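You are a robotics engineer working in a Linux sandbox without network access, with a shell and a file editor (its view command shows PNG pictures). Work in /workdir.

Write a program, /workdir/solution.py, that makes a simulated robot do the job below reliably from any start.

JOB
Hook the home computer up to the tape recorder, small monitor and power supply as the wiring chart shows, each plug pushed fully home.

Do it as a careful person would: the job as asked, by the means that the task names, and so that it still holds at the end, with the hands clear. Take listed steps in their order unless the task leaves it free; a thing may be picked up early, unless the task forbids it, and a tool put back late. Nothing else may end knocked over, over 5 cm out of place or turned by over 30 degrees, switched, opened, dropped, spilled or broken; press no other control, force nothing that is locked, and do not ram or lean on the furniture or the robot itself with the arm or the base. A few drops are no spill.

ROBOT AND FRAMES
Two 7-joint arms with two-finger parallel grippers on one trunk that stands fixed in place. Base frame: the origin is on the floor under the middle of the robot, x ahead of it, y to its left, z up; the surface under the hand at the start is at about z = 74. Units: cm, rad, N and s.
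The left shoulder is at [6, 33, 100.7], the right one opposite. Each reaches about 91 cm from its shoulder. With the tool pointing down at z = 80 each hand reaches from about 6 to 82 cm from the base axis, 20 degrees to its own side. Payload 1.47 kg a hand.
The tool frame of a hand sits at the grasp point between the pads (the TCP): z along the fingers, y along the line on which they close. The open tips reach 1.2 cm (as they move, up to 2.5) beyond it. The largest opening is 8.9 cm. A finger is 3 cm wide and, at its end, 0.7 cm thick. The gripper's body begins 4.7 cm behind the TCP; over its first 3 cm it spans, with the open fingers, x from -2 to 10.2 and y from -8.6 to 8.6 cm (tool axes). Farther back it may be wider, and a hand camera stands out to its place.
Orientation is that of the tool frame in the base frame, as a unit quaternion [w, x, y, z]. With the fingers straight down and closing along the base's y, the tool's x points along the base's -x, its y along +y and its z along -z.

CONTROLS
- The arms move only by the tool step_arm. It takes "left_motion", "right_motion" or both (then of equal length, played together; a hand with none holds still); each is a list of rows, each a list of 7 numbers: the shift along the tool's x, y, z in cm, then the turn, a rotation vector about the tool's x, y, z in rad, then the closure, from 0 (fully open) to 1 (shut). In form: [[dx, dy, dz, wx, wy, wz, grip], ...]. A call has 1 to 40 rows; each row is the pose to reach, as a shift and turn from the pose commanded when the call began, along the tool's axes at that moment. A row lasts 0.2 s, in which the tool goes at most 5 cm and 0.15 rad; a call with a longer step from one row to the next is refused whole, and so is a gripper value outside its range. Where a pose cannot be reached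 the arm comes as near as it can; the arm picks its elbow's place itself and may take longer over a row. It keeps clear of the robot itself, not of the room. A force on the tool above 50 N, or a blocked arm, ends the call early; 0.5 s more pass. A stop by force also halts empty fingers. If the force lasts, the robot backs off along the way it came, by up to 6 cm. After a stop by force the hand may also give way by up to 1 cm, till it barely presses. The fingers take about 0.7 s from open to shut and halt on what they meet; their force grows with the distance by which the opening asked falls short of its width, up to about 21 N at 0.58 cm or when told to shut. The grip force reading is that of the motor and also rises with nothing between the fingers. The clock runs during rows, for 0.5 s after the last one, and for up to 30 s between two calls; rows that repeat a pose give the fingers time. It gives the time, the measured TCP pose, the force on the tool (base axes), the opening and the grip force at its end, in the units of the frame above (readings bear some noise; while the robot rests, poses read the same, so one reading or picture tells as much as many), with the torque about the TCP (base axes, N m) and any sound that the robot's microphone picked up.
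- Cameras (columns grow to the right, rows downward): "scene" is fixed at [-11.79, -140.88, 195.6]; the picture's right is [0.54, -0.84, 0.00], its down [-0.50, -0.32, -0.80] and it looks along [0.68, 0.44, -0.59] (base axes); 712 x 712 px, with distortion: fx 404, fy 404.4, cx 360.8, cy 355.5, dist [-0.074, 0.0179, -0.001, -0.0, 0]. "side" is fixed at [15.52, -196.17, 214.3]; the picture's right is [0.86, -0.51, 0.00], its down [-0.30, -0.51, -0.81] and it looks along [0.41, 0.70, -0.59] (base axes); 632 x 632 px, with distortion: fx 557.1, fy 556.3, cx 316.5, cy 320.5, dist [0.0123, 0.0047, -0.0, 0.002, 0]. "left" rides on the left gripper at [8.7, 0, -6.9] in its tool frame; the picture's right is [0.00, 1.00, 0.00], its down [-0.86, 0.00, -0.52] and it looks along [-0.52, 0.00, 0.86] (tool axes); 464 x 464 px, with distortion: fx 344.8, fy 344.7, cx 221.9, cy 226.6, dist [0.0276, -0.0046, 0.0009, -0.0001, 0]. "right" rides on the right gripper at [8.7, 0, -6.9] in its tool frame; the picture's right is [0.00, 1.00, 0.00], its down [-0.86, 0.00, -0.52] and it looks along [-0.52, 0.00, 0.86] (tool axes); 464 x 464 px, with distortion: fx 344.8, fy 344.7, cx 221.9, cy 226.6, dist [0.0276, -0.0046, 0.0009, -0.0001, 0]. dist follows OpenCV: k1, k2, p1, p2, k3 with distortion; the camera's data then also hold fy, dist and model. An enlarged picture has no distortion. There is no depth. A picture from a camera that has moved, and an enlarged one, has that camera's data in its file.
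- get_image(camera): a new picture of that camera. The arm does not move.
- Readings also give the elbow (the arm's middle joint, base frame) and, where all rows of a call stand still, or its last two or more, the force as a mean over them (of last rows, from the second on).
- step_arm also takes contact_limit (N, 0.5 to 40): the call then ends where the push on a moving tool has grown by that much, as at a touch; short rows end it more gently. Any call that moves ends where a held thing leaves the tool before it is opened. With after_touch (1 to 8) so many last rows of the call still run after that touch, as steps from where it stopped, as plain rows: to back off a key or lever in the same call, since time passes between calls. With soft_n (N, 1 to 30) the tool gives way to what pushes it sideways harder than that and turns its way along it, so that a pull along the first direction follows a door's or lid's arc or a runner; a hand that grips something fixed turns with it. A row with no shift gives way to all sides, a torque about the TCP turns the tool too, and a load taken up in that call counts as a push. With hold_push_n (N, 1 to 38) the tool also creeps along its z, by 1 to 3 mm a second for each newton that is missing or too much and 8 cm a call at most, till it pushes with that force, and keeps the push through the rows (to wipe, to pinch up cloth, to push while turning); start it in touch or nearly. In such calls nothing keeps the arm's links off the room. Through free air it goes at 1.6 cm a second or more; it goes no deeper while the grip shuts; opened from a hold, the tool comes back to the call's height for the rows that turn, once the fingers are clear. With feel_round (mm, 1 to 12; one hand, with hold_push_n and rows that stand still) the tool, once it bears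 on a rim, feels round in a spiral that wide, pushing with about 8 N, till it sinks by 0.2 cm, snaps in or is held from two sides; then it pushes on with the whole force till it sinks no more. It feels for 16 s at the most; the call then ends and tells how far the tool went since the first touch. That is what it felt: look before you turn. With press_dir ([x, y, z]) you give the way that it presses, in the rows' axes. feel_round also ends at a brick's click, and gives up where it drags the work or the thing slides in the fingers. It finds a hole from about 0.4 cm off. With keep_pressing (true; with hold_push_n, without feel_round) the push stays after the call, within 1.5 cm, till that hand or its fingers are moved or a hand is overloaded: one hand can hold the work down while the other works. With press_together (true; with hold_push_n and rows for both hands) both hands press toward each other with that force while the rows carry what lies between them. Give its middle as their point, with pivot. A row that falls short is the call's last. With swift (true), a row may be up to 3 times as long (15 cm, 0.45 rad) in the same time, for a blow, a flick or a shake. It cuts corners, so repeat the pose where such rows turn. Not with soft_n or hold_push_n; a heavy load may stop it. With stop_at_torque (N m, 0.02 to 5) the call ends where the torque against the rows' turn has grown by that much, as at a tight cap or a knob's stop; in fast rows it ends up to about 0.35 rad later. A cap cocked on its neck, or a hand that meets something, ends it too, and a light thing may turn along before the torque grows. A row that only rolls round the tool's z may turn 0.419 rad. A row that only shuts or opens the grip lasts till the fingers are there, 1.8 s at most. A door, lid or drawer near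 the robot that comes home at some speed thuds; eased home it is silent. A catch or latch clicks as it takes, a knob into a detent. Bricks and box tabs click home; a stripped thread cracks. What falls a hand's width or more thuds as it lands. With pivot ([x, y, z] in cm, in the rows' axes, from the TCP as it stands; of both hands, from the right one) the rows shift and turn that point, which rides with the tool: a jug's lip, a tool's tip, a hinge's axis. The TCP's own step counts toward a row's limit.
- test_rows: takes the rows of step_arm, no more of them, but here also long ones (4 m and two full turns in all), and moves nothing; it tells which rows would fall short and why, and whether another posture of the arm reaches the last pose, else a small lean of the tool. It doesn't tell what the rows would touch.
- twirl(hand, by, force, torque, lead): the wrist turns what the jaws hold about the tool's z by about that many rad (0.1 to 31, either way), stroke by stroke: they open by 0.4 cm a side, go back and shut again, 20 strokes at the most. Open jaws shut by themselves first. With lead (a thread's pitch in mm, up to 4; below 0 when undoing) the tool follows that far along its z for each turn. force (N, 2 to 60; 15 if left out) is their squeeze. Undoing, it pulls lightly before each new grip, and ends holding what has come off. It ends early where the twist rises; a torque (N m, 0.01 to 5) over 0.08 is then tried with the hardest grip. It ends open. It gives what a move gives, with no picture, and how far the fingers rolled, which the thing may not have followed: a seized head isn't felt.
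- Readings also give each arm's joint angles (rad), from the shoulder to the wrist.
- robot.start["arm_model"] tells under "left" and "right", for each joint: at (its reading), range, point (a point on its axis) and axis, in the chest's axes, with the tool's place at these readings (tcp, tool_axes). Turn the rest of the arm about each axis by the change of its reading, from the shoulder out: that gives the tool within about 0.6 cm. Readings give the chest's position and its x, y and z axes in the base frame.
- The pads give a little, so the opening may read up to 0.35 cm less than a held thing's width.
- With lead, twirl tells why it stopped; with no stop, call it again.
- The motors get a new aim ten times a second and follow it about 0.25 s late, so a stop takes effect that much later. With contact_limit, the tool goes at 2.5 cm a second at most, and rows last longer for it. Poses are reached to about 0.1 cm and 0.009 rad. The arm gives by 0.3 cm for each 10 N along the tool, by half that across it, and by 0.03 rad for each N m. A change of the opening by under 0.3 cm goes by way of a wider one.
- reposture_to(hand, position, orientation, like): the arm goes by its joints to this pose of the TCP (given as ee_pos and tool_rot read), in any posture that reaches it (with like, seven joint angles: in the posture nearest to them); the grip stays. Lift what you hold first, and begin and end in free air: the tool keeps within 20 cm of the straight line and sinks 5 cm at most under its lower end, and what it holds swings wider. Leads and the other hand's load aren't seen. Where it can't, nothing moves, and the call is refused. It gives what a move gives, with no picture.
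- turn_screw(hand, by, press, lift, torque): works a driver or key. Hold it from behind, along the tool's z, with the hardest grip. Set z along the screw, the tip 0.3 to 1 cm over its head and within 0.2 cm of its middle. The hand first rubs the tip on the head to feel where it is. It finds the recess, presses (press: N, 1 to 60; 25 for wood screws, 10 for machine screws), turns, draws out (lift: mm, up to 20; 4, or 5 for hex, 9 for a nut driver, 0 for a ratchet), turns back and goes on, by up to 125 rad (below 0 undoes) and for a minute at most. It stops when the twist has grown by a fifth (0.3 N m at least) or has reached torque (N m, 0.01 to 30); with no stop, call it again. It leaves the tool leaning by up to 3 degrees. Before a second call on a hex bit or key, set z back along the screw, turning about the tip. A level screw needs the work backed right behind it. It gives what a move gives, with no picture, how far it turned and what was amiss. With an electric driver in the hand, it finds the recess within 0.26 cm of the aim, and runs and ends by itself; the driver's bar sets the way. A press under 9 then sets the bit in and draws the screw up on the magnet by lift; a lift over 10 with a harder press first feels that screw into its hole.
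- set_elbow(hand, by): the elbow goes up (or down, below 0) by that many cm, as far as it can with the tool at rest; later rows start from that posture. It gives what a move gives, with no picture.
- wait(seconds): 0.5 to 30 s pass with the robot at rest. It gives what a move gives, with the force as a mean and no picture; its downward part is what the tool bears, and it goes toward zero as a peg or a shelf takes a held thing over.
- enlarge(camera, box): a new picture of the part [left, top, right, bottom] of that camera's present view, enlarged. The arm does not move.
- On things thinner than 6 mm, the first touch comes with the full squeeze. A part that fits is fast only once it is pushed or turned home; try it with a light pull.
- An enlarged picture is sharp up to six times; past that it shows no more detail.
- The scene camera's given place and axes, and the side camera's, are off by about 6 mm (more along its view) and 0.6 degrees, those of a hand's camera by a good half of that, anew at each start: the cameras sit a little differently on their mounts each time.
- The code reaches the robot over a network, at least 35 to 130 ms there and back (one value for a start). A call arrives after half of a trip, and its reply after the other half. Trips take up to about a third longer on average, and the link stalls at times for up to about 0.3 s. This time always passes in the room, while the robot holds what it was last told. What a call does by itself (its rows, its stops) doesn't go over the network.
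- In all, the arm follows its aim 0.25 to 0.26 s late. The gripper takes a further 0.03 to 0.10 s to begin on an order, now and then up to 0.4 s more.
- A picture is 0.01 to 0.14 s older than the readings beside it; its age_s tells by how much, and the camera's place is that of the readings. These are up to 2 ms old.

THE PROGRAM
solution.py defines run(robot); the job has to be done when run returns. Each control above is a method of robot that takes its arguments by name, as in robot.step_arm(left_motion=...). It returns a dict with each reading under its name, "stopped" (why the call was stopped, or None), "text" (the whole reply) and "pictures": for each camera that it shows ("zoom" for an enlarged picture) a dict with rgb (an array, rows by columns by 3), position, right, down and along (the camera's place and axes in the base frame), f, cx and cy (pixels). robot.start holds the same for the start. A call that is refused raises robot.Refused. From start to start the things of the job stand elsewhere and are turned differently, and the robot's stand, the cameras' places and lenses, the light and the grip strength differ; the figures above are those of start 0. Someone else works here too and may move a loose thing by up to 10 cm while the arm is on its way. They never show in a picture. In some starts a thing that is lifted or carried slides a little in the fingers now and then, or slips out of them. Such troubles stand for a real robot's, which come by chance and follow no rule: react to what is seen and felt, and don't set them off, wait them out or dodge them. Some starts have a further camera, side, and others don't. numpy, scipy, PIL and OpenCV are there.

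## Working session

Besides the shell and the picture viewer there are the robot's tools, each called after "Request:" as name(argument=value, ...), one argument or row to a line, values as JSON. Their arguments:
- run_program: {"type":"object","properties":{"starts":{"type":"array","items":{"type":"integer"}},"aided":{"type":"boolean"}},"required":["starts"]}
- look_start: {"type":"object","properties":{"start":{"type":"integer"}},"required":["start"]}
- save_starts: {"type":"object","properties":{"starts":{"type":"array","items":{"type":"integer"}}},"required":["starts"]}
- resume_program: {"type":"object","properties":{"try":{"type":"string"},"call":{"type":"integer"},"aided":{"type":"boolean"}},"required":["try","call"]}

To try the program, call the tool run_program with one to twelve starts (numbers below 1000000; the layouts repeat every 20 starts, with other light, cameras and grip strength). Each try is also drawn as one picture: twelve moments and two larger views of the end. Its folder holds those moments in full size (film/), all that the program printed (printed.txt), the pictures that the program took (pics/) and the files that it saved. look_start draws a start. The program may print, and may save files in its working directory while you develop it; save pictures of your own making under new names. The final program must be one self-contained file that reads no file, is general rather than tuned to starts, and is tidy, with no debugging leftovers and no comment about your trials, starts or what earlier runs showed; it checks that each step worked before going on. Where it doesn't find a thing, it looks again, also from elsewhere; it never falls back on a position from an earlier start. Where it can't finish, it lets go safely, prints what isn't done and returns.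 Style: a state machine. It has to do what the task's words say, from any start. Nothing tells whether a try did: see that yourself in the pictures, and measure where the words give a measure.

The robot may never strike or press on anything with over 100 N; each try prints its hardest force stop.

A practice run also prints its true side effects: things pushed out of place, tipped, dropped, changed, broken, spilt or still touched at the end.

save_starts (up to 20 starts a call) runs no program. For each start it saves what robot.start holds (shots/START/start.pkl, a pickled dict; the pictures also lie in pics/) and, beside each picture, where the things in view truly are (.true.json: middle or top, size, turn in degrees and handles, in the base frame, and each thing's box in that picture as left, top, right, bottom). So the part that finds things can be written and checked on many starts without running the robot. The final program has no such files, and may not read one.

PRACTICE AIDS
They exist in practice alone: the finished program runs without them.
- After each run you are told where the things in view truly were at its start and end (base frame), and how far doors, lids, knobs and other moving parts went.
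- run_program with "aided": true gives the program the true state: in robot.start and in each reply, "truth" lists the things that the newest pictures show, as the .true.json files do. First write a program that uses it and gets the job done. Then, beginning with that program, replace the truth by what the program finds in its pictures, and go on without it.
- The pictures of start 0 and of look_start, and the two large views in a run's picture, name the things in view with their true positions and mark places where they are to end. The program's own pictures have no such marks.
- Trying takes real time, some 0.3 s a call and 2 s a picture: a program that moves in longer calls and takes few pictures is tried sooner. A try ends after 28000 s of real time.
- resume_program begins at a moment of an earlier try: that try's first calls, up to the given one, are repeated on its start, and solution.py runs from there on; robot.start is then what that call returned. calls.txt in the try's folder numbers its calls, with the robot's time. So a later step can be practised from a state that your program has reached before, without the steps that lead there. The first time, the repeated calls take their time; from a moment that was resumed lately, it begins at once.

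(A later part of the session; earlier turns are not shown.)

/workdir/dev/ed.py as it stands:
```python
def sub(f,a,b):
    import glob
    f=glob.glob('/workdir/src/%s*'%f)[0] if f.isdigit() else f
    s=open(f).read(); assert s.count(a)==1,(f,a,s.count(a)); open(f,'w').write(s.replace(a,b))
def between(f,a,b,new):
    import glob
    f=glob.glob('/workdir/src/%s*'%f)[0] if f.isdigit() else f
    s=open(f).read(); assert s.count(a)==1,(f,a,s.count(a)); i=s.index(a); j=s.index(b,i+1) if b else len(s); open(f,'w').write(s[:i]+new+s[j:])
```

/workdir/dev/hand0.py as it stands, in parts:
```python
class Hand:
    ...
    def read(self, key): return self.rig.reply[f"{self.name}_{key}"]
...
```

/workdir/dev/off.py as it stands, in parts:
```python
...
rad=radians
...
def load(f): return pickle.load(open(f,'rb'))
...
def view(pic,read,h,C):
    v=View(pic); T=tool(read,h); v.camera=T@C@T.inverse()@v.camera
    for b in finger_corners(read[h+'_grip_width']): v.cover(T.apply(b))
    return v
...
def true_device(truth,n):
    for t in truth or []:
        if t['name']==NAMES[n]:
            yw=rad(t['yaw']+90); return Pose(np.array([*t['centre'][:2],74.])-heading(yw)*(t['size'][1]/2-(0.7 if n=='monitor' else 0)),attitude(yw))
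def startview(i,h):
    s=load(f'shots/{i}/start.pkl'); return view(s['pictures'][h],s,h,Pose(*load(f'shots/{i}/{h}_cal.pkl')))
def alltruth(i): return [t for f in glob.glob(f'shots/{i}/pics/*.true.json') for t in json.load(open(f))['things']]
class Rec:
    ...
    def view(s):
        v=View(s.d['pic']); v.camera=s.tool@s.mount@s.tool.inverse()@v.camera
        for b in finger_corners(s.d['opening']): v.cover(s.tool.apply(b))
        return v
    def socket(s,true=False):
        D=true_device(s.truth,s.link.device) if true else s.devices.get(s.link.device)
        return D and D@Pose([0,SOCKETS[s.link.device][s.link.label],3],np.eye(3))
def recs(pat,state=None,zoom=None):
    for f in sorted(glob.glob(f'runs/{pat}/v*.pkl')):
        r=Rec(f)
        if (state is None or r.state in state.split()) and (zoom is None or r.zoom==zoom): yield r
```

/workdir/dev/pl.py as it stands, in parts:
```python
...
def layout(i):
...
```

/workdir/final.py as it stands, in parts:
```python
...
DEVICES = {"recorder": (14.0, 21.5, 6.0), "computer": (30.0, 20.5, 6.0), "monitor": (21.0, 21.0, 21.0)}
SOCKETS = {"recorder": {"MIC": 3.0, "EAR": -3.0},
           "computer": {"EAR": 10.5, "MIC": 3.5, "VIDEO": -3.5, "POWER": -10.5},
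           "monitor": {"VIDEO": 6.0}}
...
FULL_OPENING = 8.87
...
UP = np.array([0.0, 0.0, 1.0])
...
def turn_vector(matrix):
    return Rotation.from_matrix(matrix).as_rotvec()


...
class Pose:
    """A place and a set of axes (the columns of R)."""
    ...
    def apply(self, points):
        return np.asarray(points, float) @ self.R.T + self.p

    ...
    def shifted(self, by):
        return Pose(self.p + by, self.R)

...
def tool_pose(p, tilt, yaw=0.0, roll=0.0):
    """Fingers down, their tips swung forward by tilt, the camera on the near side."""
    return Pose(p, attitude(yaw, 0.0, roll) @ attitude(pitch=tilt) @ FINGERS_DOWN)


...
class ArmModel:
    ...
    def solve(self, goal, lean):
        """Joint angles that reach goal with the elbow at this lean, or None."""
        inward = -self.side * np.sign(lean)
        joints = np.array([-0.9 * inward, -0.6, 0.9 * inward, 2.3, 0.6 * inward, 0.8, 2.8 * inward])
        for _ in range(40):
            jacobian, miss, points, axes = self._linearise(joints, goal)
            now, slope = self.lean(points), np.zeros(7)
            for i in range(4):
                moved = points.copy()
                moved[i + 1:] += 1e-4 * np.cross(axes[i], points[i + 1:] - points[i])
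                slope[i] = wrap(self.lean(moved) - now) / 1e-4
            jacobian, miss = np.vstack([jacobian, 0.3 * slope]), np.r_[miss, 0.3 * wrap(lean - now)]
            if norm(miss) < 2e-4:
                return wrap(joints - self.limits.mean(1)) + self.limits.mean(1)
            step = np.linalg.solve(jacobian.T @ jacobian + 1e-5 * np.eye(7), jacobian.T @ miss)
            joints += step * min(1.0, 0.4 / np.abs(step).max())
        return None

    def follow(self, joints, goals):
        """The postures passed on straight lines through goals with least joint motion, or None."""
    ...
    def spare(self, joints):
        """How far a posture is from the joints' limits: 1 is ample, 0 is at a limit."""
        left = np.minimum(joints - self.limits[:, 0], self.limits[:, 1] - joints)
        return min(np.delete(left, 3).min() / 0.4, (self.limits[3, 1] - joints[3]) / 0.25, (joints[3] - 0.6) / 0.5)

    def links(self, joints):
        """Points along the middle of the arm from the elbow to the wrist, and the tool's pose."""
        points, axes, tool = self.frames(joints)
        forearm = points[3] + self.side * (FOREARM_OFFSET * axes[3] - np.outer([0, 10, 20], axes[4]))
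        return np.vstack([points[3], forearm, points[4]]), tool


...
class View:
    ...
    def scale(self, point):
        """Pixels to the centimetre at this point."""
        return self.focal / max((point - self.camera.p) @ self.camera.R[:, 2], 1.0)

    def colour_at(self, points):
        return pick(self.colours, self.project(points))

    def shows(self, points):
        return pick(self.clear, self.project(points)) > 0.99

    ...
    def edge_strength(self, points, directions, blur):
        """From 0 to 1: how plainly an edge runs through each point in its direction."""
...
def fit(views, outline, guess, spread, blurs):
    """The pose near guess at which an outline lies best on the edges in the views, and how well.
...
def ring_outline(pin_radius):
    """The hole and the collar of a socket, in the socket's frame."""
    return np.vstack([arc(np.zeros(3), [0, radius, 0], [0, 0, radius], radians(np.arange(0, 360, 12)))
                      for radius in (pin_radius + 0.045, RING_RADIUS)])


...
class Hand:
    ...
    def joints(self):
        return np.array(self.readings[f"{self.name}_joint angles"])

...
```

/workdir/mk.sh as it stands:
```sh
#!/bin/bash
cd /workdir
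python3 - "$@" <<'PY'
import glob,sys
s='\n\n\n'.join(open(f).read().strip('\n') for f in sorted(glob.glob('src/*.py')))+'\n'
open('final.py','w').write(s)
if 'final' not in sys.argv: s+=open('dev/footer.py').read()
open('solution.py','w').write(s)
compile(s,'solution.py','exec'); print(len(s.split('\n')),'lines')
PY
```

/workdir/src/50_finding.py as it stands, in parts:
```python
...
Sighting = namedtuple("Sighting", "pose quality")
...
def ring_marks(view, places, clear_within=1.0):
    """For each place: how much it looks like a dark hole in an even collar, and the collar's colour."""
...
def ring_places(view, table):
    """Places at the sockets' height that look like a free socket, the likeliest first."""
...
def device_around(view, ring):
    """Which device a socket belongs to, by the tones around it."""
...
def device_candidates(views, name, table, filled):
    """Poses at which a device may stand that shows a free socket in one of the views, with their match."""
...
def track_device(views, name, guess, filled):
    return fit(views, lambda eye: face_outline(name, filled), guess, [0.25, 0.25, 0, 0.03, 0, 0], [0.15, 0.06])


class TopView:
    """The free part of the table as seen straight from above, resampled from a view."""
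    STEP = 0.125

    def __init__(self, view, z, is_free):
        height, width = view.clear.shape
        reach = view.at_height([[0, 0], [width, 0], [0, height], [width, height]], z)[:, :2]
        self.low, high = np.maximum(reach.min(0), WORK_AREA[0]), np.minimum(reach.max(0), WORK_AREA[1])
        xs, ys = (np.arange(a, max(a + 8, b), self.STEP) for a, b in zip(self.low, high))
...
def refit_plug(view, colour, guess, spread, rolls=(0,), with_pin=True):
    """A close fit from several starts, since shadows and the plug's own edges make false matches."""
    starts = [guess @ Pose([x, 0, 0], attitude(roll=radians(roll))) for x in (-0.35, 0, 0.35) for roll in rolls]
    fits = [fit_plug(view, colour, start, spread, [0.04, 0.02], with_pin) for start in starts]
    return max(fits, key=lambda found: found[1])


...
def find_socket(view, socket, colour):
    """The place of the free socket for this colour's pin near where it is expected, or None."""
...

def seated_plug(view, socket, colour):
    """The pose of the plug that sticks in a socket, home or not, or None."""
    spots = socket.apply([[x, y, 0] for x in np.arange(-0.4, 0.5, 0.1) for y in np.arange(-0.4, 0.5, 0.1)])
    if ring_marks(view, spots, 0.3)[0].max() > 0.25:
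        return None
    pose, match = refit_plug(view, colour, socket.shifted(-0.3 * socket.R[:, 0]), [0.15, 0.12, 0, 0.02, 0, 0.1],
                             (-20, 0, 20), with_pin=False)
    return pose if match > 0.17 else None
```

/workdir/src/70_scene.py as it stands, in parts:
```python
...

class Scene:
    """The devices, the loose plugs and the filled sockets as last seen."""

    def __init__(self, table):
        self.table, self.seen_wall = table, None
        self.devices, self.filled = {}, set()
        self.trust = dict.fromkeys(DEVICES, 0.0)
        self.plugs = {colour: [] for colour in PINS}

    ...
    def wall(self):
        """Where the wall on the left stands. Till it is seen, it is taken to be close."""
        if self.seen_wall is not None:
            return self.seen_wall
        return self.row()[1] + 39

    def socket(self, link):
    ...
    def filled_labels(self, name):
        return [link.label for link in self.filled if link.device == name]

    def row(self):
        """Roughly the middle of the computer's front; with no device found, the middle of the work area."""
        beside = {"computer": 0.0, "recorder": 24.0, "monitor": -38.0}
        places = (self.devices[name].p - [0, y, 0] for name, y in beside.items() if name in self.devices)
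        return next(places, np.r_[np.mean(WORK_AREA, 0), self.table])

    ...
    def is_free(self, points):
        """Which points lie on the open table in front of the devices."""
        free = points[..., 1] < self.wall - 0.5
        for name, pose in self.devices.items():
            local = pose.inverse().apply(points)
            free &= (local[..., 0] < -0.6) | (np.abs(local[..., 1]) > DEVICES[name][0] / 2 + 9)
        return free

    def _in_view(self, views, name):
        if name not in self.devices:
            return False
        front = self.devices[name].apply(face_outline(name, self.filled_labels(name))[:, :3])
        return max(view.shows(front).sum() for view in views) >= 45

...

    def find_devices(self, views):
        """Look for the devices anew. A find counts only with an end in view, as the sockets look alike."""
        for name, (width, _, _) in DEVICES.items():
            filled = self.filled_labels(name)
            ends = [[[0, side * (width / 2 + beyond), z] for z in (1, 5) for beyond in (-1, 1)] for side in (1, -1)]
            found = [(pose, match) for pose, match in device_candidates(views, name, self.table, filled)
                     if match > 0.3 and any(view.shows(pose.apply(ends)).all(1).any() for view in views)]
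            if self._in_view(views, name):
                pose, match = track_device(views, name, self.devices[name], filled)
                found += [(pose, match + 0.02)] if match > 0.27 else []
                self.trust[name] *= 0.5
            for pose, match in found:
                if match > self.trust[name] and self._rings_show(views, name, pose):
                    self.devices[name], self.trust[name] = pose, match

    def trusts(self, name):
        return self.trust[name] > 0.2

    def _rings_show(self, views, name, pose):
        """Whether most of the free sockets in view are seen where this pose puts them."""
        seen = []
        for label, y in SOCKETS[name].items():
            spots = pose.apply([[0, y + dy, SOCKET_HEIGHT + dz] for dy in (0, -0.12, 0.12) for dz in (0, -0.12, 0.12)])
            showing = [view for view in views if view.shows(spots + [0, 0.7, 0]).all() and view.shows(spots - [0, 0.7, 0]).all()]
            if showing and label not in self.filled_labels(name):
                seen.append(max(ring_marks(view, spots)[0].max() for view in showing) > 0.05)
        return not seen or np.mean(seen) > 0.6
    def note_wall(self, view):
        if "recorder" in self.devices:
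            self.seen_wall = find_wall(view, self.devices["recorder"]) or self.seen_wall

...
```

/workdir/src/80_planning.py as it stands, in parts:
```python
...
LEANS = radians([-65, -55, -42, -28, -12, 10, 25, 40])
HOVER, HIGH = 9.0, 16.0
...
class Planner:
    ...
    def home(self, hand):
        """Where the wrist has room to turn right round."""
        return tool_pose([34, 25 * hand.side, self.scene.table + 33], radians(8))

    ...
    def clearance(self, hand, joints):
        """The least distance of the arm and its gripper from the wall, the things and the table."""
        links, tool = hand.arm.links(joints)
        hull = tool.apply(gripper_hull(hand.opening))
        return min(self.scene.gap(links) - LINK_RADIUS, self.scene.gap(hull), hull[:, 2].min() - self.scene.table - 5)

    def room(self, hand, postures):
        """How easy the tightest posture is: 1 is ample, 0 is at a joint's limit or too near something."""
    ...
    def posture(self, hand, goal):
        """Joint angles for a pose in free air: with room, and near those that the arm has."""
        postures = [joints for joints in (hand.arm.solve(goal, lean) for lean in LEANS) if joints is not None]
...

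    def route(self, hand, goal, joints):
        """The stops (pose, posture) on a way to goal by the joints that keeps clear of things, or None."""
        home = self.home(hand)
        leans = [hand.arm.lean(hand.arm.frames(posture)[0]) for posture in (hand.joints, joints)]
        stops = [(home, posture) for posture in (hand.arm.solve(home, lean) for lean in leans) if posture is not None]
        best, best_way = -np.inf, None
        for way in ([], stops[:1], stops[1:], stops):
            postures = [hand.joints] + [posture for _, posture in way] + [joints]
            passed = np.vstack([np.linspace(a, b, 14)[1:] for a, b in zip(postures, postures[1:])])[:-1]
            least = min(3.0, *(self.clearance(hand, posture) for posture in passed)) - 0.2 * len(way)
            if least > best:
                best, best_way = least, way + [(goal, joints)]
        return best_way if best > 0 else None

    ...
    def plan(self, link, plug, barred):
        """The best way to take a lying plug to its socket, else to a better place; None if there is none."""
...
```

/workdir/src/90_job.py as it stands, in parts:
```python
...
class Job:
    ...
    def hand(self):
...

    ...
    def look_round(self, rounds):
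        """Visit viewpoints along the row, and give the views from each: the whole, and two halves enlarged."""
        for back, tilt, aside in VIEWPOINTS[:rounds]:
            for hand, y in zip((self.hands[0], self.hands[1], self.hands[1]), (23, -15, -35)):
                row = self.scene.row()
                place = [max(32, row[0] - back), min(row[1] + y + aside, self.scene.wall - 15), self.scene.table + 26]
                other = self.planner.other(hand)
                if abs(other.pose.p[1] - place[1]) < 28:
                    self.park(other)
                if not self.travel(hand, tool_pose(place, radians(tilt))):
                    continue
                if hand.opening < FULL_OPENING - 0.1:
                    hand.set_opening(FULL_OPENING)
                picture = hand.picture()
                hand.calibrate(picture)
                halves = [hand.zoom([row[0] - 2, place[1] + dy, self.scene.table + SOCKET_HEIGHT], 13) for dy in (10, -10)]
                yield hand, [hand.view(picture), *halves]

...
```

```bash
cd /workdir; export OMP_NUM_THREADS=1 OPENBLAS_NUM_THREADS=1; cat > dev/a2.py <<'E'
exec(open('dev/pl.py').read())
for i in (4,):
    scene,hands,pl=layout(i)
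    h=hands[0]; h.opening=8.87; row=scene.row(); j0=h.joints
    print(h.arm.limits.T)
    for y in (30,25,20,15,8):
        h.joints=j0
        P=h.arm.follow(j0,[tool_pose([36,y,108],rad(8))])
        print(y,P and (min(pl.clearance(h,q) for q in P),min(h.arm.spare(q) for q in P),P[-1]))
        if not P: continue
        h.joints=P[-1]
        for lean in LEANS:
            j=h.arm.solve(pl.home(h),lean)
            if j is not None: print('   ',np.degrees(lean).round(),round(pl.room(h,[j]),2),round(min(pl.clearance(h,q) for q in np.linspace(h.joints,j,14)),1),end=';')
        print()
for i in range(20):
    scene,hands,pl=layout(i); print(i,hands[0].joints,hands[1].joints)
E
python3 dev/a2.py
```

```text
[[-3.05 -2.02 -3.05 -0.05 -3.05 -1.66 -3.05]
 [ 3.05  2.06  3.05  3.16  3.05  3.11  3.05]]
30 (np.float64(1.5646931242686577), np.float64(1.4069310004009772), array([ 1.6 ,  1.4 , -2.49,  2.26,  0.89,  2.01,  2.23]))
    -65.0 0.76 -7.1;    -55.0 0.5 -5.6;    -42.0 0.15 -3.7;    -28.0 -0.21 -1.8;    -12.0 0.24 -1.2;    10.0 -1.25 -4.7;    25.0 -2.13 -9.2;    40.0 -2.83 -12.7;
25 (np.float64(1.5646931242686577), np.float64(1.4118719662898482), array([ 1.68,  1.46, -2.49,  2.23,  0.93,  2.06,  2.35]))
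    -65.0 0.76 -5.6;    -55.0 0.5 -3.8;    -42.0 0.15 -2.2;    -28.0 -0.21 -0.7;    -12.0 0.24 -0.3;    10.0 -1.25 -4.7;    25.0 -2.13 -9.2;    40.0 -2.83 -12.7;
20 (np.float64(1.5646931242686577), np.float64(1.408056816582443), array([ 1.74,  1.5 , -2.48,  2.18,  0.98,  2.11,  2.49]))
    -65.0 0.76 -4.3;    -55.0 0.5 -3.2;    -42.0 0.15 -1.7;    -28.0 -0.21 -0.1;    -12.0 0.24 -0.3;    10.0 -1.25 -4.7;    25.0 -2.13 -9.2;    40.0 -2.83 -12.7;
15 (np.float64(1.5646931242686577), np.float64(1.0746691042443113), array([ 1.79,  1.52, -2.46,  2.11,  1.05,  2.14,  2.62]))
    -65.0 0.76 -4.0;    -55.0 0.5 -2.8;    -42.0 0.15 -1.3;    -28.0 -0.21 0.3;    -12.0 0.24 -0.3;    10.0 -1.25 -4.7;    25.0 -2.13 -9.2;    40.0 -2.83 -12.7;
8 (np.float64(1.5646931242686577), np.float64(0.583514646343769), array([ 1.84,  1.53, -2.43,  1.99,  1.15,  2.18,  2.82]))
    -65.0 0.76 -3.7;    -55.0 0.5 -2.4;    -42.0 0.15 -0.8;    -28.0 -0.21 0.7;    -12.0 0.24 -0.3;    10.0 -1.25 -4.7;    25.0 -2.13 -9.2;    40.0 -2.83 -12.7;
0 [ 0.45 -0.38 -0.11  2.03 -0.04  1.49 -2.79] [ 0.58 -0.11 -0.07  2.   -0.01  1.26 -2.62]
1 [-0.79 -0.61  0.65  2.2   0.35  1.45  2.86] [ 0.45 -0.07  0.09  1.88  0.01  1.33 -2.6 ]
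2 [ 0.34 -0.48 -0.09  2.12 -0.04  1.5  -2.87] [ 0.66 -0.19  0.02  2.    0.01  1.33 -2.46]
3 [-1.79 -0.39  1.54  1.89  0.41  1.29  2.77] [ 0.6  -0.11 -0.09  1.91 -0.01  1.34 -2.62]
4 [ 1.09  1.09 -2.07  1.79  0.96  1.89  2.22] [ 0.72 -0.13 -0.21  2.04 -0.03  1.23 -2.62]
5 [ 0.45 -0.3  -0.29  2.12 -0.09  1.31 -2.95] [ 0.51 -0.01  0.07  1.93  0.    1.22 -2.56]
6 [ 0.39 -0.26 -0.24  2.14 -0.07  1.25 -2.96] [ 0.45 -0.07  0.09  1.89  0.01  1.32 -2.6 ]
7 [ 0.38 -0.43 -0.09  2.07 -0.04  1.5  -2.84] [ 0.44 -0.07  0.09  1.97  0.01  1.24 -2.61]
8 [-0.53 -0.06  0.36  2.    0.02  1.2   2.96] [ 0.12  0.36  0.55  1.43 -0.19  1.41 -2.47]
9 [ 0.42 -0.35 -0.08  2.24 -0.03  1.25 -2.78] [ 0.96 -0.18 -0.45  2.   -0.08  1.31 -2.6 ]
10 [ 0.41 -0.43 -0.12  2.04 -0.05  1.53 -2.83] [ 0.62 -0.17  0.07  1.86  0.01  1.45 -2.45]
11 [ 0.32 -0.5  -0.08  2.24 -0.04  1.4  -2.88] [ 0.64 -0.15  0.06  1.86  0.01  1.43 -2.44]
12 [-1.53 -0.49  1.15  2.04  0.46  1.34  2.6 ] [ 0.67 -0.2   0.01  1.88  0.    1.46 -2.47]
13 [-0.99 -0.56  0.64  2.18  0.33  1.44  2.66] [ 0.51  0.15  0.19  1.76 -0.03  1.24 -2.44]
14 [ 0.39 -0.45 -0.1   2.1  -0.04  1.49 -2.84] [ 0.78 -0.14 -0.28  2.08 -0.04  1.2  -2.62]
15 [-0.79 -0.65  0.46  2.24  0.27  1.5   2.71] [ 0.65 -0.14  0.06  1.86  0.01  1.43 -2.43]
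16 [-1.11 -0.73  0.58  2.15  0.38  1.63  2.51] [ 0.47  0.06  0.16  1.84 -0.01  1.24 -2.5 ]
17 [ 0.55 -0.45 -0.38  2.17 -0.16  1.4  -2.91] [ 0.22  0.21  0.41  1.65 -0.09  1.3  -2.49]
18 [ 0.25 -0.5  -0.03  2.12 -0.01  1.52 -2.92] [ 0.67 -0.13  0.05  1.83  0.01  1.44 -2.42]
19 [-0.83 -0.59  0.77  2.27  0.41  1.34  2.88] [ 0.64 -0.21  0.03  1.91  0.01  1.44 -2.47]
```

```bash
cd /workdir; export OMP_NUM_THREADS=1 OPENBLAS_NUM_THREADS=1; cat > dev/a2.py <<'E'
exec(open('dev/pl.py').read())
scene,hands,pl=layout(4)
for h in hands:
    j=h.joints; t=j*[1,-1,1,1,1,1,1]+[np.pi,0,np.pi,0,0,0,0]
    a,b=h.arm.links(j),h.arm.links(t)
    print(np.abs(a[0]-b[0]).max(), a[1].p-b[1].p, turn_vector(a[1].R.T@b[1].R))
E
python3 dev/a2.py; cat dev/t12.py; grep -n "solve(" src/*.py
```

```text
0.005104055978662814 [ 0. -0. -0.] [ 0. -0. -0.]
0.005798568974185514 [0.   0.01 0.01] [ 0.  0. -0.]
exec(open('dev/pl.py').read())
for i in range(20):
    sc,hands,pl=layout(i); row=[]; t0=time.time()
    for k,link in enumerate(CHART):
        links=[l for l in CHART if l.colour==link.colour]; plug=sc.plug_for(link,links)
        p=pl.plan(link,plug,set())
        if p is None: row.append('NONE'); continue
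        g=p.grip; h=p.hand; S=sc.socket(link); start=plug@g.tool(); end=S@g.held().inverse()
        Q=h.arm.follow(h.arm.solve(start.shifted(HIGH*UP),p.lean),[start,start.shifted(4*UP),end.shifted(-5*S.R[:,0]+2*UP),end.shifted(S.R[:,0]),end.shifted([-4,0,9])] if p.direct else [start])
        row.append('%s%s%d t%d y%d r%d %.1f'%('' if p.direct else '*',h.name[0],round(np.degrees(p.lean)),*np.degrees(g[:3]).round(),pl.room(h,Q))); h.joints=Q[-1]
    print('%2d'%i,'x%.0f'%sc.devices['computer'].p[0],'|'.join('%-18s'%r.replace(' y0','').replace(' r0','') for r in row),'%.0fs'%(time.time()-t0))
src/20_arm.py:38:    def solve(self, goal, lean):
src/20_arm.py:52:            step = np.linalg.solve(jacobian.T @ jacobian + 1e-5 * np.eye(7), jacobian.T @ miss)
src/20_arm.py:64:                    joints += jacobian.T @ np.linalg.solve(jacobian @ jacobian.T + 1e-5 * np.eye(6), miss)
src/80_planning.py:85:        postures = [joints for joints in (hand.arm.solve(goal, lean) for lean in LEANS) if joints is not None]
src/80_planning.py:93:        stops = [(home, posture) for posture in (hand.arm.solve(home, lean) for lean in leans) if posture is not None]
src/80_planning.py:139:                    joints = hand.arm.solve(start.shifted(HIGH * UP), lean)
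src/90_job.py:185:        if not self.travel(hand, high, hand.arm.solve(high, self.plan.lean)):
```

```bash
cd /workdir; export OMP_NUM_THREADS=1 OPENBLAS_NUM_THREADS=1; cat dev/ed.py; cat > dev/a3.py <<'E'
exec(open('dev/off.py').read())
def ringfit(v,p):
    b=max(.04,.8/v.scale(p))
    return fit([v], lambda eye: ring_outline(.22), Pose(p,np.eye(3)), [0.1, 0.1, 0, 0, 0, 0], [b])[1]
tr,fa=[],[]
for r in recs(sys.argv[1],'survey first_look'):
    v=r.view(); S=[]
    for n in DEVICES:
        D=true_device(r.truth,n)
        if D: S+=[(n,D.apply([0,y,3])) for y in SOCKETS[n].values()]
    for p in ring_places(v,74.):
        m=ring_marks(v,p[None])[0][0]
        near=[n for n,s in S if norm(s-p)<.8]
        (tr if near else fa).append((m,ringfit(v,p),v.scale(p),r.name,near[0][:3] if near else device_around(v,p)[:3],p))
for name,L in(('true',tr),('false',fa)):
    print(name,len(L))
    for k in (0,1): print(np.percentile([x[k] for x in L],[0,5,25,50,75,95,100]))
print('weak true'); 
for x in sorted(tr,key=lambda x:x[0])[:15]: print('%.2f %.2f %.0f'%x[:3],*x[3:])
print('strong false')
for x in sorted(fa,key=lambda x:-x[0])[:25]: print('%.2f %.2f %.0f'%x[:3],*x[3:])
E
python3 dev/a3.py '00[89]*'
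```

```text
def sub(f,a,b):
    import glob
    f=glob.glob('/workdir/src/%s*'%f)[0] if f.isdigit() else f
    s=open(f).read(); assert s.count(a)==1,(f,a,s.count(a)); open(f,'w').write(s.replace(a,b))
def between(f,a,b,new):
    import glob
    f=glob.glob('/workdir/src/%s*'%f)[0] if f.isdigit() else f
    s=open(f).read(); assert s.count(a)==1,(f,a,s.count(a)); i=s.index(a); j=s.index(b,i+1) if b else len(s); open(f,'w').write(s[:i]+new+s[j:])
true 270
[0.07 0.45 0.7  0.83 0.93 1.12 1.26]
[0.13 0.3  0.37 0.43 0.47 0.68 0.78]
false 2527
[0.03 0.06 0.14 0.27 0.44 0.99 1.48]
[0.02 0.05 0.15 0.24 0.29 0.37 0.67]
weak true
0.07 0.15 8 009/000 com [49.14 -0.54 77.  ]
0.09 0.13 8 009/000 com [49.13  6.5  77.  ]
0.11 0.29 8 009/000 com [50.11 20.25 77.  ]
0.18 0.20 17 009/057 com [58.76 14.02 77.  ]
0.22 0.21 9 009/001 mon [ 44.59 -22.48  77.  ]
0.27 0.21 9 009/001 com [49.33 13.45 77.  ]
0.29 0.19 9 009/001 com [49.24 20.37 77.  ]
0.37 0.53 8 009/000 rec [58.43 32.61 77.  ]
0.38 0.25 9 009/001 com [49.29  6.38 77.  ]
0.44 0.26 9 009/001 com [57.76 13.85 77.  ]
0.44 0.32 9 009/001 com [49.26 -0.56 77.  ]
0.44 0.53 8 009/000 rec [58.26 38.62 77.  ]
0.45 0.29 9 009/034 com [49.38 20.53 77.  ]
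0.45 0.30 9 009/001 com [57.87  6.81 77.  ]
0.46 0.31 10 009/115 mon [ 44.55 -22.4   77.  ]
strong false
1.48 0.26 14 009/059 com [75.23  7.44 77.  ]
1.46 0.29 14 009/050 mon [65.18 11.74 77.  ]
1.43 0.29 13 009/116 com [65.13 12.93 77.  ]
1.43 0.29 14 009/050 mon [65.17  9.45 77.  ]
1.40 0.29 13 009/116 mon [65.14 15.22 77.  ]
1.39 0.29 14 009/002 mon [65.11  7.2  77.  ]
1.38 0.27 14 009/050 mon [65.14  4.94 77.  ]
1.37 0.28 14 009/050 mon [65.15  7.16 77.  ]
1.36 0.29 13 009/044 mon [65.27 17.42 77.  ]
1.34 0.29 13 009/044 mon [65.32 12.89 77.  ]
1.33 0.28 13 009/044 mon [65.29 10.66 77.  ]
1.33 0.27 13 009/116 mon [65.15 17.52 77.  ]
1.33 0.27 13 009/044 mon [65.25  8.35 77.  ]
1.32 0.28 13 009/020 com [65.2  15.12 77.  ]
1.31 0.27 13 009/044 mon [65.23 15.18 77.  ]
1.31 0.45 8 008/004 com [69.4  20.23 77.  ]
1.30 0.28 14 009/059 com [75.13 11.95 77.  ]
1.29 0.29 14 009/026 mon [65.17  9.47 77.  ]
1.28 0.47 6 008/000 mon [73.19 36.64 77.  ]
1.27 0.27 13 009/044 mon [69.9  12.88 77.  ]
1.27 0.43 8 008/004 mon [69.39  6.16 77.  ]
1.27 0.27 14 009/026 mon [65.14  7.19 77.  ]
1.26 0.27 13 009/116 com [65.12  8.41 77.  ]
1.26 0.28 13 009/092 mon [65.27 15.15 77.  ]
1.25 0.28 13 009/020 com [65.18 10.58 77.  ]
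```

```bash
cd /workdir; export OMP_NUM_THREADS=1 OPENBLAS_NUM_THREADS=1; cat > dev/a3.py <<'E'
exec(open('dev/off.py').read())
PL=np.array([[0,y,z] for y in np.arange(-1.8,1.9,.3) for z in np.arange(-1.9,.5,.3) if np.hypot(y,z)>1.15])
def rough(v,p):
    L=v.colour_at(p+PL).mean(1)[v.shows(p+PL)]
    return np.subtract(*np.percentile(L,[92,8])) if len(L)>10 else 9
tr,fa=[],[]
def allviews():
    for r in recs(sys.argv[1],'survey first_look'): yield r.name,r.view(),r.truth
    for i in range(20):
        for h in ('left','right'): yield 's%d%s'%(i,h[0]),startview(i,h),alltruth(i)
for name,v,truth in allviews():
    S=[]
    for n in DEVICES:
        D=true_device(truth,n)
        if D: S+=[(n,D.apply([0,y,3])) for y in SOCKETS[n].values()]
    for p in ring_places(v,74.):
        m=ring_marks(v,p[None])[0][0]
        near=[n for n,s in S if norm(s-p)<.9]
        (tr if near else fa).append((m,rough(v,p),v.scale(p),name,near[0][:3] if near else device_around(v,p)[:3],p))
for name,L in(('true',tr),('false',fa)):
    print(name,len(L))
    for k in (0,1): print(np.percentile([x[k] for x in L],[0,5,25,50,75,95,100]))
print('weak true'); 
for x in sorted(tr,key=lambda x:x[0]-x[1])[:15]: print('%.2f %.2f %.0f'%x[:3],*x[3:])
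print('strong false')
for x in sorted(fa,key=lambda x:x[1]-x[0])[:25]: print('%.2f %.2f %.0f'%x[:3],*x[3:])
for t in (-.1,0,.1,.2): print(t,sum(x[0]-x[1]>t for x in tr),sum(x[0]-x[1]>t for x in fa),'|',sum(x[0]-2*x[1]>t for x in tr),sum(x[0]-2*x[1]>t for x in fa))
E
python3 dev/a3.py '00[89]*'
```

```text
true 378
[0.05 0.2  0.54 0.78 0.92 1.11 1.26]
[0.12 0.2  0.28 0.33 0.36 0.42 0.85]
false 3532
[0.03 0.06 0.13 0.24 0.41 0.9  1.48]
[0.01 0.1  0.25 0.45 0.9  1.59 1.94]
weak true
0.07 0.85 9 s4l rec [58.98 31.15 77.  ]
0.18 0.50 17 009/057 com [58.76 14.02 77.  ]
0.05 0.36 8 s7l com [49.02 13.24 77.  ]
0.08 0.33 8 s7l com [49.02 20.28 77.  ]
0.14 0.39 8 s19r com [54.32 20.58 77.  ]
0.07 0.31 8 009/000 com [49.14 -0.54 77.  ]
0.07 0.31 8 s2l com [49.16 -0.56 77.  ]
0.13 0.37 8 s19r com [54.3  13.52 77.  ]
0.09 0.32 8 s2l com [49.14  6.48 77.  ]
0.09 0.32 8 009/000 com [49.13  6.5  77.  ]
0.16 0.36 8 s19r com [54.28  6.61 77.  ]
0.22 0.42 9 009/001 mon [ 44.59 -22.48  77.  ]
0.23 0.42 9 s2r mon [ 44.59 -22.48  77.  ]
0.16 0.34 8 s7l com [49.15 -0.76 77.  ]
0.15 0.33 8 s7l com [49.16  6.29 77.  ]
strong false
1.27 0.29 8 008/004 mon [69.39  6.16 77.  ]
1.31 0.34 8 008/004 com [69.4  20.23 77.  ]
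1.16 0.19 17 008/003 mon [69.61 13.01 77.  ]
1.14 0.21 17 008/003 com [69.45 20.34 77.  ]
1.19 0.31 7 008/000 rec [68.46 31.08 77.  ]
1.19 0.31 7 s0l rec [68.48 31.08 77.  ]
1.16 0.29 6 008/000 com [69.41 20.15 77.  ]
1.15 0.29 6 s0l com [69.42 20.15 77.  ]
1.11 0.36 8 008/004 mon [69.3  13.22 77.  ]
1.00 0.27 6 s0l com [69.52  6.02 77.  ]
1.00 0.27 6 008/000 com [69.51  6.02 77.  ]
1.03 0.31 8 008/001 com [69.42 -0.49 77.  ]
1.03 0.31 8 s0r com [69.42 -0.49 77.  ]
0.85 0.16 17 008/005 com [72.14  9.63 77.  ]
0.93 0.28 7 008/000 rec [68.51 37.08 77.  ]
0.93 0.28 6 s0l rec [68.52 37.09 77.  ]
0.88 0.24 7 s11l rec [68.87 31.56 77.  ]
0.96 0.33 7 s9r com [69.59 -0.61 77.  ]
0.98 0.35 6 s11r com [69.38 -0.43 77.  ]
0.60 0.01 16 009/080 mon [56.55  1.9  77.  ]
0.88 0.29 6 s0l com [69.37 13.02 77.  ]
0.87 0.29 6 008/000 com [69.36 13.02 77.  ]
0.88 0.31 17 008/006 mon [ 69.27 -21.54  77.  ]
0.58 0.01 16 009/008 mon [56.62  1.91 77.  ]
0.66 0.10 17 008/005 mon [72.26 14.15 77.  ]
-0.1 355 1149 | 256 478
0 334 731 | 222 304
0.1 314 486 | 183 192
0.2 277 304 | 136 118
```

```bash
cd /workdir; export OMP_NUM_THREADS=1 OPENBLAS_NUM_THREADS=1; cat > dev/a4.py <<'E'
exec(open('dev/off.py').read())
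def clutter(views,name,pose):
    w=DEVICES[name][0]/2-1
    edges=np.array([[x,y,z,*d] for y in np.arange(-w,w,.15) for x,z,d in ((0,1.1,(0,0,1)),(0,1.8,(0,0,1)),(0,3,(0,0,1)),(-1.5,0,(1,0,0)),(-3,0,(1,0,0)))])
    P,D=pose.apply(edges[:,:3]),edges[:,3:]@pose.R.T
    s=np.concatenate([v.edge_strength(P,D,.06*v.scale(pose.p))[v.shows(P)] for v in views])
    return s.mean() if len(s) else 1
def groups():
    g=[]
    for r in recs(sys.argv[1],'survey first_look final_check'):
        if r.state=='first_look': continue
        g.append(r)
        if not r.zoom:
            yield r.name,[x.view() for x in g[::-1]],r.truth,r.filled; g=[]
    for i in range(20):
        for h in ('left','right'): yield 's%d%s'%(i,h[0]),[startview(i,h)],alltruth(i),[]
out=[]
for k,(name,views,truth,filled) in enumerate(groups()):
    if name.startswith('009') and int(name[4:])>62: continue
    for n,(width,_,_) in DEVICES.items():
        f=[l.label for l in filled if l.device==n]
        for pose,m in device_candidates(views,n,74.,f):
            if m<.25: continue
            T=true_device(truth,n)
            out.append((name,n,pose.p,m,clutter(views,n,pose),None if T is None else norm(T.p-pose.p)))
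pickle.dump(out,open('/tmp/o.pkl','wb'))
E
time python3 dev/a4.py '00[89]*'; cat > dev/a5.py <<'E'
import pickle,numpy as np
np.set_printoptions(precision=2,suppress=True,linewidth=160)
o=pickle.load(open('/tmp/o.pkl','rb'))
T=[x for x in o if x[5] is not None and x[5]<1.2]; F=[x for x in o if x[5] is not None and x[5]>=1.2]; U=[x for x in o if x[5] is None]
for n,L in (('true',T),('false',F),('unk',U)):
    print(n,len(L),np.percentile([x[3] for x in L],[0,5,50,95,100]),np.percentile([x[4] for x in L],[0,5,50,95,100]))
k=2
for x in sorted(T,key=lambda x:x[3]-k*x[4])[:12]: print('T',*x[:3],'%.2f %.2f %.1f'%x[3:])
for x in sorted(F,key=lambda x:k*x[4]-x[3])[:30]: print('F',*x[:3],'%.2f %.2f %.1f'%x[3:])
E
python3 dev/a5.py
```

```text
true 183 [0.28 0.36 0.48 0.63 0.67] [0.01 0.01 0.01 0.04 0.07]
false 151 [0.25 0.26 0.31 0.47 0.55] [0.   0.01 0.08 0.22 0.26]
unk 51 [0.27 0.29 0.38 0.65 0.67] [0.01 0.01 0.03 0.18 0.26]
T 008/010 monitor [ 65.27 -27.69  74.  ] 0.28 0.03 0.6
T s16r monitor [ 48.16 -23.66  74.  ] 0.36 0.07 0.2
T s7r computer [48.97  9.54 74.  ] 0.34 0.04 0.5
T s2r monitor [ 44.86 -28.51  74.  ] 0.40 0.05 0.1
T s7r monitor [ 47.42 -28.54  74.  ] 0.37 0.03 0.2
T s4l computer [58.83 10.46 74.  ] 0.34 0.02 0.1
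T s18l computer [54.82 10.06 74.  ] 0.34 0.01 0.3
T s18l computer [54.82 10.07 74.  ] 0.34 0.01 0.3
T s18l computer [54.82 10.12 74.  ] 0.34 0.01 0.3
T s12r monitor [ 44.86 -27.52  74.  ] 0.45 0.06 0.3
T s14r computer [52.53  9.13 74.  ] 0.36 0.01 0.3
T s14r computer [52.53  9.1  74.  ] 0.36 0.01 0.3
F s3r monitor [68.37 14.69 74.  ] 0.41 0.00 43.2
F 009/010 computer [56.62 10.23 74.  ] 0.42 0.01 1.4
F 009/007 computer [48.    9.79 74.  ] 0.41 0.01 1.6
F 009/055 computer [47.99  9.78 74.  ] 0.41 0.01 1.6
F 009/031 computer [48.01  9.77 74.  ] 0.41 0.01 1.6
F s1l computer [58.28  3.15 74.  ] 0.39 0.01 7.1
F s19l computer [54.52  3.01 74.  ] 0.37 0.01 7.0
F s17r computer [70.01 25.9  74.  ] 0.52 0.09 18.9
F s6r monitor [67.1  14.78 74.  ] 0.35 0.00 43.3
F 008/158 monitor [68.76  7.11 74.  ] 0.35 0.01 35.5
F 008/158 monitor [68.74  7.11 74.  ] 0.35 0.01 35.6
F 008/004 monitor [68.65  7.22 74.  ] 0.34 0.01 35.7
F 008/004 monitor [68.55  7.23 74.  ] 0.34 0.01 35.6
F 009/013 monitor [ 45.11 -29.86  74.  ] 0.39 0.04 1.3
F 009/061 monitor [ 45.11 -29.9   74.  ] 0.39 0.04 1.4
F 009/037 monitor [ 45.1  -29.88  74.  ] 0.39 0.04 1.3
F s15r monitor [ 60.02 -19.83  74.  ] 0.33 0.01 2.2
F s17r computer [69.96 18.4  74.  ] 0.55 0.12 15.8
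F s2l computer [49.26  2.96 74.  ] 0.33 0.01 7.0
F s13l computer [58.87 21.22 74.  ] 0.36 0.03 6.9
F s16l monitor [65.1   0.38 74.  ] 0.46 0.08 29.2
F s13r monitor [58.24 18.6  74.  ] 0.30 0.00 41.6
F s13l monitor [63.31 12.68 74.  ] 0.32 0.02 36.5
F 008/324 computer [69.57 16.57 74.  ] 0.35 0.03 6.6
F 008/158 computer [69.61 16.53 74.  ] 0.35 0.03 6.5
F 009/004 monitor [57.24  7.84 74.  ] 0.31 0.01 35.9
F 009/004 monitor [57.19  7.85 74.  ] 0.31 0.01 35.9
F s16l computer [65.09 13.27 74.  ] 0.46 0.09 15.6
F s3l monitor [68.2  14.39 74.  ] 0.29 0.00 42.9
F 009/019 monitor [ 46.54 -29.08  74.  ] 0.31 0.02 1.8
real	2m5.310s
user	1m40.166s
sys	0m17.001s
```

```bash
cd /workdir; export OMP_NUM_THREADS=1 OPENBLAS_NUM_THREADS=1; python3 - <<'E'
exec(open('dev/ed.py').read())
sub('20','''    def solve(self, goal, lean):
        """Joint angles that reach goal with the elbow at this lean, or None."""''','''    def solve(self, goal, lean, present):
        """Joint angles that reach goal with the elbow at this lean, or None.

        The shoulder has two ways to hold the arm alike; it stays in the way of the present posture.
        """''')
sub('20','''            if norm(miss) < 2e-4:
''','''            if norm(miss) < 2e-4:
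                if abs(present[1]) > 0.6 and present[1] * joints[1] < 0:
                    joints[:3] = joints[:3] * [1, -1, 1] + [np.pi, 0, np.pi]
''')
sub('80','hand.arm.solve(goal, lean)','hand.arm.solve(goal, lean, hand.joints)')
sub('80','''        stops = [(home, posture) for posture in (hand.arm.solve(home, lean) for lean in leans) if posture is not None]
''','''        stops = [(home, hand.arm.solve(home, lean, hand.joints)) for lean in leans]
        stops = [stop for stop in stops if stop[1] is not None]
''')
sub('80','''        return best_way if best > 0 else None''','''        return best_way if best > min(0.0, self.clearance(hand, hand.joints) - 0.5) else None''')
sub('80','hand.arm.solve(start.shifted(HIGH * UP), lean)','hand.arm.solve(start.shifted(HIGH * UP), lean, hand.joints)')
sub('90','hand.arm.solve(high, self.plan.lean)','hand.arm.solve(high, self.plan.lean, hand.joints)')
sub('dev/t12.py','h.arm.solve(start.shifted(HIGH*UP),p.lean)','h.arm.solve(start.shifted(HIGH*UP),p.lean,h.joints)')

sub('50','''class TopView:''','''def clutter(views, name, pose):
    """How many edges cross the lower front of a device and the table before it, which are both plain."""
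    side = DEVICES[name][0] / 2 - 1
    points = pose.apply([[x, y, z] for y in np.arange(-side, side, 0.15)
                         for x, z in ((0, 1.1), (0, 1.8), (0, 3), (-1.5, 0), (-3, 0))])
    strength = np.concatenate([view.edge_strength(points, pose.R[:, 0], 0.06 * view.scale(pose.p))[view.shows(points)]
                               for view in views])
    return strength.mean() if len(strength) else 1.0


class TopView:''')
between('70','    def find_devices(self, views):','    def trusts(','''    def find_devices(self, views):
        """Look for the devices anew, and keep the best finds that stand side by side."""
        rows = [dict(pair for pair in zip(DEVICES, row) if pair[1] is not None)
                for row in itertools.product(*(self._sightings(views, name) for name in DEVICES))]
        best = max(filter(side_by_side, rows), default=None, key=lambda row: sum(seen.quality for seen in row.values()))
        if best is not None:
            self.devices = {name: seen.pose for name, seen in best.items()}
            self.trust = {name: best[name].quality if name in best else 0.0 for name in DEVICES}

    def _sightings(self, views, name):
        """Where a device may stand. A new find counts only with an end in view, as the sockets look alike."""
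        filled, width, in_view = self.filled_labels(name), DEVICES[name][0], self._in_view(views, name)
        ends = [[[0, side * (width / 2 + beyond), z] for z in (1, 5) for beyond in (-1, 1)] for side in (1, -1)]
        found = [(pose, match) for pose, match in device_candidates(views, name, self.table, filled)
                 if any(view.shows(pose.apply(ends)).all(1).any() for view in views)]
        if in_view:
            pose, match = track_device(views, name, self.devices[name], filled)
            found.append((pose, match + 0.04))
        found = [Sighting(pose, match - 2 * clutter(views, name, pose)) for pose, match in found
                 if self._rings_show(views, name, pose)]
        found = [seen for seen in found if seen.quality > 0.27]
        if name in self.devices:
            found.append(Sighting(self.devices[name], self.trust[name] * (0.6 if in_view else 1.0)))
        return found if filled else found + [None]

''')
sub('70','''class Scene:''','''def side_by_side(row):
    """Whether none of these sightings of devices stands before or in another."""
    return all(abs(row[one].pose.p[1] - row[other].pose.p[1]) > (DEVICES[one][0] + DEVICES[other][0]) / 2 - 2
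               for one, other in itertools.combinations(row, 2))


class Scene:''')
sub('70','''        return self.row()[1] + 39
''','''        return max(NEAREST_WALL, self.devices["recorder"].p[1] + 13) if "recorder" in self.devices else NEAREST_WALL
''')
sub('00','''FULL_OPENING''','''NEAREST_WALL = 49.0
FULL_OPENING''')
sub('70','''        free = points[..., 1] < self.wall - 0.5
''','''        free = (points[..., 1] < self.wall - 0.5) & (points[..., 0] < self.row()[0] + 3)
''')
between('50','def seated_plug(',None,'''def seated_plug(view, socket, colour):
    """The pose of the plug that sticks in a socket, home or not, or None."""
    if find_socket(view, socket, colour) is not None:
        return None
    pose, match = refit_plug(view, colour, socket.shifted(-0.3 * socket.R[:, 0]), [0.15, 0.12, 0, 0.02, 0, 0.1],
                             (-20, 0, 20), with_pin=False)
    return pose if match > 0.17 else None
''')
E
cat > dev/a6.py <<'E'
exec(open('dev/off.py').read())
def show(sc,truth):
    s=''
    for n,p in sc.devices.items():
        T=true_device(truth,n); e=None if T is None else norm(T.p-p.p)
        s+=' %s %s q%.2f %s;'%(n[:3],p.p[:2].round(0),sc.trust[n],'?' if e is None else 'ok' if e<.7 else 'ERR %.1f'%e)
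    return s
if sys.argv[1]=='s':
    for i in range(20):
        sc=Scene(74.)
        for h in ('left','right'):
            v=startview(i,h); sc.find_devices([v]); sc.note_wall(v)
        print(i,show(sc,alltruth(i)),'wall %.1f'%sc.wall,sc.seen_wall is not None)
else:
  for d in sorted(glob.glob('runs/'+sys.argv[1])):
    sc=Scene(74.); g=[]
    for r in recs(d[5:],'survey first_look final_check'):
        if int(r.name[4:])>int(sys.argv[2]): break
        if r.state=='first_look': sc.find_devices([r.view()]); continue
        g.append(r)
        if not r.zoom:
            sc.filled=set(r.filled); t=time.time(); sc.find_devices([x.view() for x in g[::-1]]); g=[]; print(d[5:],r.name,show(sc,r.truth),'%.1fs'%(time.time()-t))
E
(python3 dev/a6.py s > /tmp/s.txt &  python3 dev/a6.py '009*' 62; wait; cat /tmp/s.txt)
```

```text
009_start1 009/004  rec [58. 36.] q0.58 ok; com [58. 10.] q0.47 ok; mon [ 57. -28.] q0.41 ok; 6.2s
009_start1 009/007  rec [58. 36.] q0.58 ok; com [58. 10.] q0.52 ok; mon [ 57. -28.] q0.42 ok; 5.5s
009_start1 009/010  rec [58. 36.] q0.58 ok; com [58. 10.] q0.46 ok; mon [ 57. -28.] q0.50 ok; 3.4s
009_start1 009/058  rec [58. 36.] q0.35 ok; com [58. 10.] q0.27 ERR 0.9; mon [ 57. -28.] q0.50 ok; 1.2s
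009_start1 009/061  rec [58. 36.] q0.35 ok; com [58. 10.] q0.16 ERR 0.9; mon [ 57. -28.] q0.30 ok; 4.2s
009_start2 009/004  com [49. 10.] q0.51 ok; mon [ 45. -29.] q0.43 ok; 6.6s
009_start2 009/007  com [49. 10.] q0.45 ok; mon [ 45. -29.] q0.50 ok; 2.5s
009_start2 009/010  com [49. 10.] q0.50 ok; mon [ 45. -29.] q0.30 ok; 2.1s
009_start2 009/013  com [49. 10.] q0.50 ok; mon [ 45. -29.] q0.48 ok; 2.5s
009_start2 009/016  com [49. 10.] q0.51 ok; mon [ 45. -28.] q0.48 ok; 5.8s
009_start2 009/019  com [49. 10.] q0.51 ok; mon [ 45. -29.] q0.41 ok; 4.0s
009_start2 009/022  com [49. 10.] q0.54 ok; mon [ 45. -29.] q0.41 ok; 3.9s
009_start2 009/025  com [49. 10.] q0.49 ok; mon [ 45. -29.] q0.50 ok; 2.3s
009_start2 009/028  com [49. 10.] q0.50 ok; mon [ 45. -29.] q0.45 ok; 4.4s
009_start2 009/031  com [49. 10.] q0.42 ok; mon [ 45. -29.] q0.50 ok; 4.1s
009_start2 009/034  com [49. 10.] q0.50 ok; mon [ 45. -29.] q0.30 ok; 2.4s
009_start2 009/037  com [49. 10.] q0.50 ok; mon [ 45. -29.] q0.49 ok; 2.9s
009_start2 009/040  com [49. 10.] q0.51 ok; mon [ 45. -28.] q0.48 ok; 2.7s
009_start2 009/043  com [49. 10.] q0.51 ok; mon [ 45. -29.] q0.41 ok; 2.5s
009_start2 009/046  com [49. 10.] q0.53 ok; mon [ 45. -29.] q0.41 ok; 3.5s
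009_start2 009/049  com [49. 10.] q0.50 ok; mon [ 45. -29.] q0.51 ok; 2.3s
009_start2 009/052  com [49. 10.] q0.52 ok; mon [ 45. -29.] q0.44 ok; 2.9s
009_start2 009/055  com [49. 10.] q0.45 ok; mon [ 45. -29.] q0.50 ok; 1.9s
009_start2 009/058  com [49. 10.] q0.50 ok; mon [ 45. -29.] q0.30 ok; 2.1s
009_start2 009/061  com [49. 10.] q0.50 ok; mon [ 45. -29.] q0.48 ok; 2.4s
0  rec [68. 34.] q0.61 ?; com [69. 10.] q0.56 ?; mon [ 66. -28.] q0.43 ok; wall 49.5 True
1  rec [58. 36.] q0.53 ok; com [58. 10.] q0.46 ok; mon [ 57. -28.] q0.41 ok; wall 50.2 True
2  com [49. 10.] q0.38 ok; mon [ 45. -29.] q0.40 ok; wall 49.0 False
3  rec [67. 34.] q0.54 ok; com [69. 10.] q0.42 ok; mon [ 68. -28.] q0.46 ok; wall 50.0 True
4  com [59. 10.] q0.39 ok; mon [ 58. -28.] q0.43 ok; wall 49.0 False
5  rec [68. 34.] q0.53 ok; com [69. 10.] q0.51 ok; wall 50.2 True
6  rec [69. 35.] q0.60 ok; com [68. 10.] q0.45 ok; mon [ 69. -28.] q0.36 ok; wall 50.7 True
7  com [49.  9.] q0.41 ok; mon [ 47. -29.] q0.36 ok; wall 49.0 False
8  wall 49.0 False
9  rec [68. 34.] q0.52 ?; com [70. 10.] q0.52 ?; mon [ 66. -29.] q0.42 ok; wall 50.7 True
10  com [69. 10.] q0.40 ?; mon [ 67. -28.] q0.40 ?; wall 49.0 False
11  rec [69. 35.] q0.58 ?; com [69. 10.] q0.47 ?; mon [ 65. -28.] q0.42 ?; wall 49.0 False
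12  com [49. 10.] q0.35 ok; mon [ 45. -28.] q0.43 ok; wall 49.0 False
13  rec [58. 39.] q0.57 ok; com [59. 14.] q0.42 ok; mon [ 56. -23.] q0.35 ok; wall 55.1 True
14  com [53.  9.] q0.39 ok; mon [ 53. -29.] q0.41 ok; wall 49.0 False
15  com [59. 20.] q0.40 ?; mon [ 59. -18.] q0.40 ok; wall 49.0 False
16  com [50. 15.] q0.44 ok; mon [ 48. -24.] q0.35 ok; wall 49.0 False
17  com [54. 15.] q0.42 ok; wall 49.0 False
18  com [55. 10.] q0.47 ok; mon [ 50. -29.] q0.43 ok; wall 49.0 False
19  rec [53. 35.] q0.52 ok; com [54. 10.] q0.41 ok; mon [ 53. -29.] q0.39 ok; wall 50.3 True
```

```bash
cd /workdir; ./mk.sh; df -h . | tail -1; du -sh runs
```

```text
1547 lines
/dev/vda        252G  2.0G   80G   3% /
517M	runs
```

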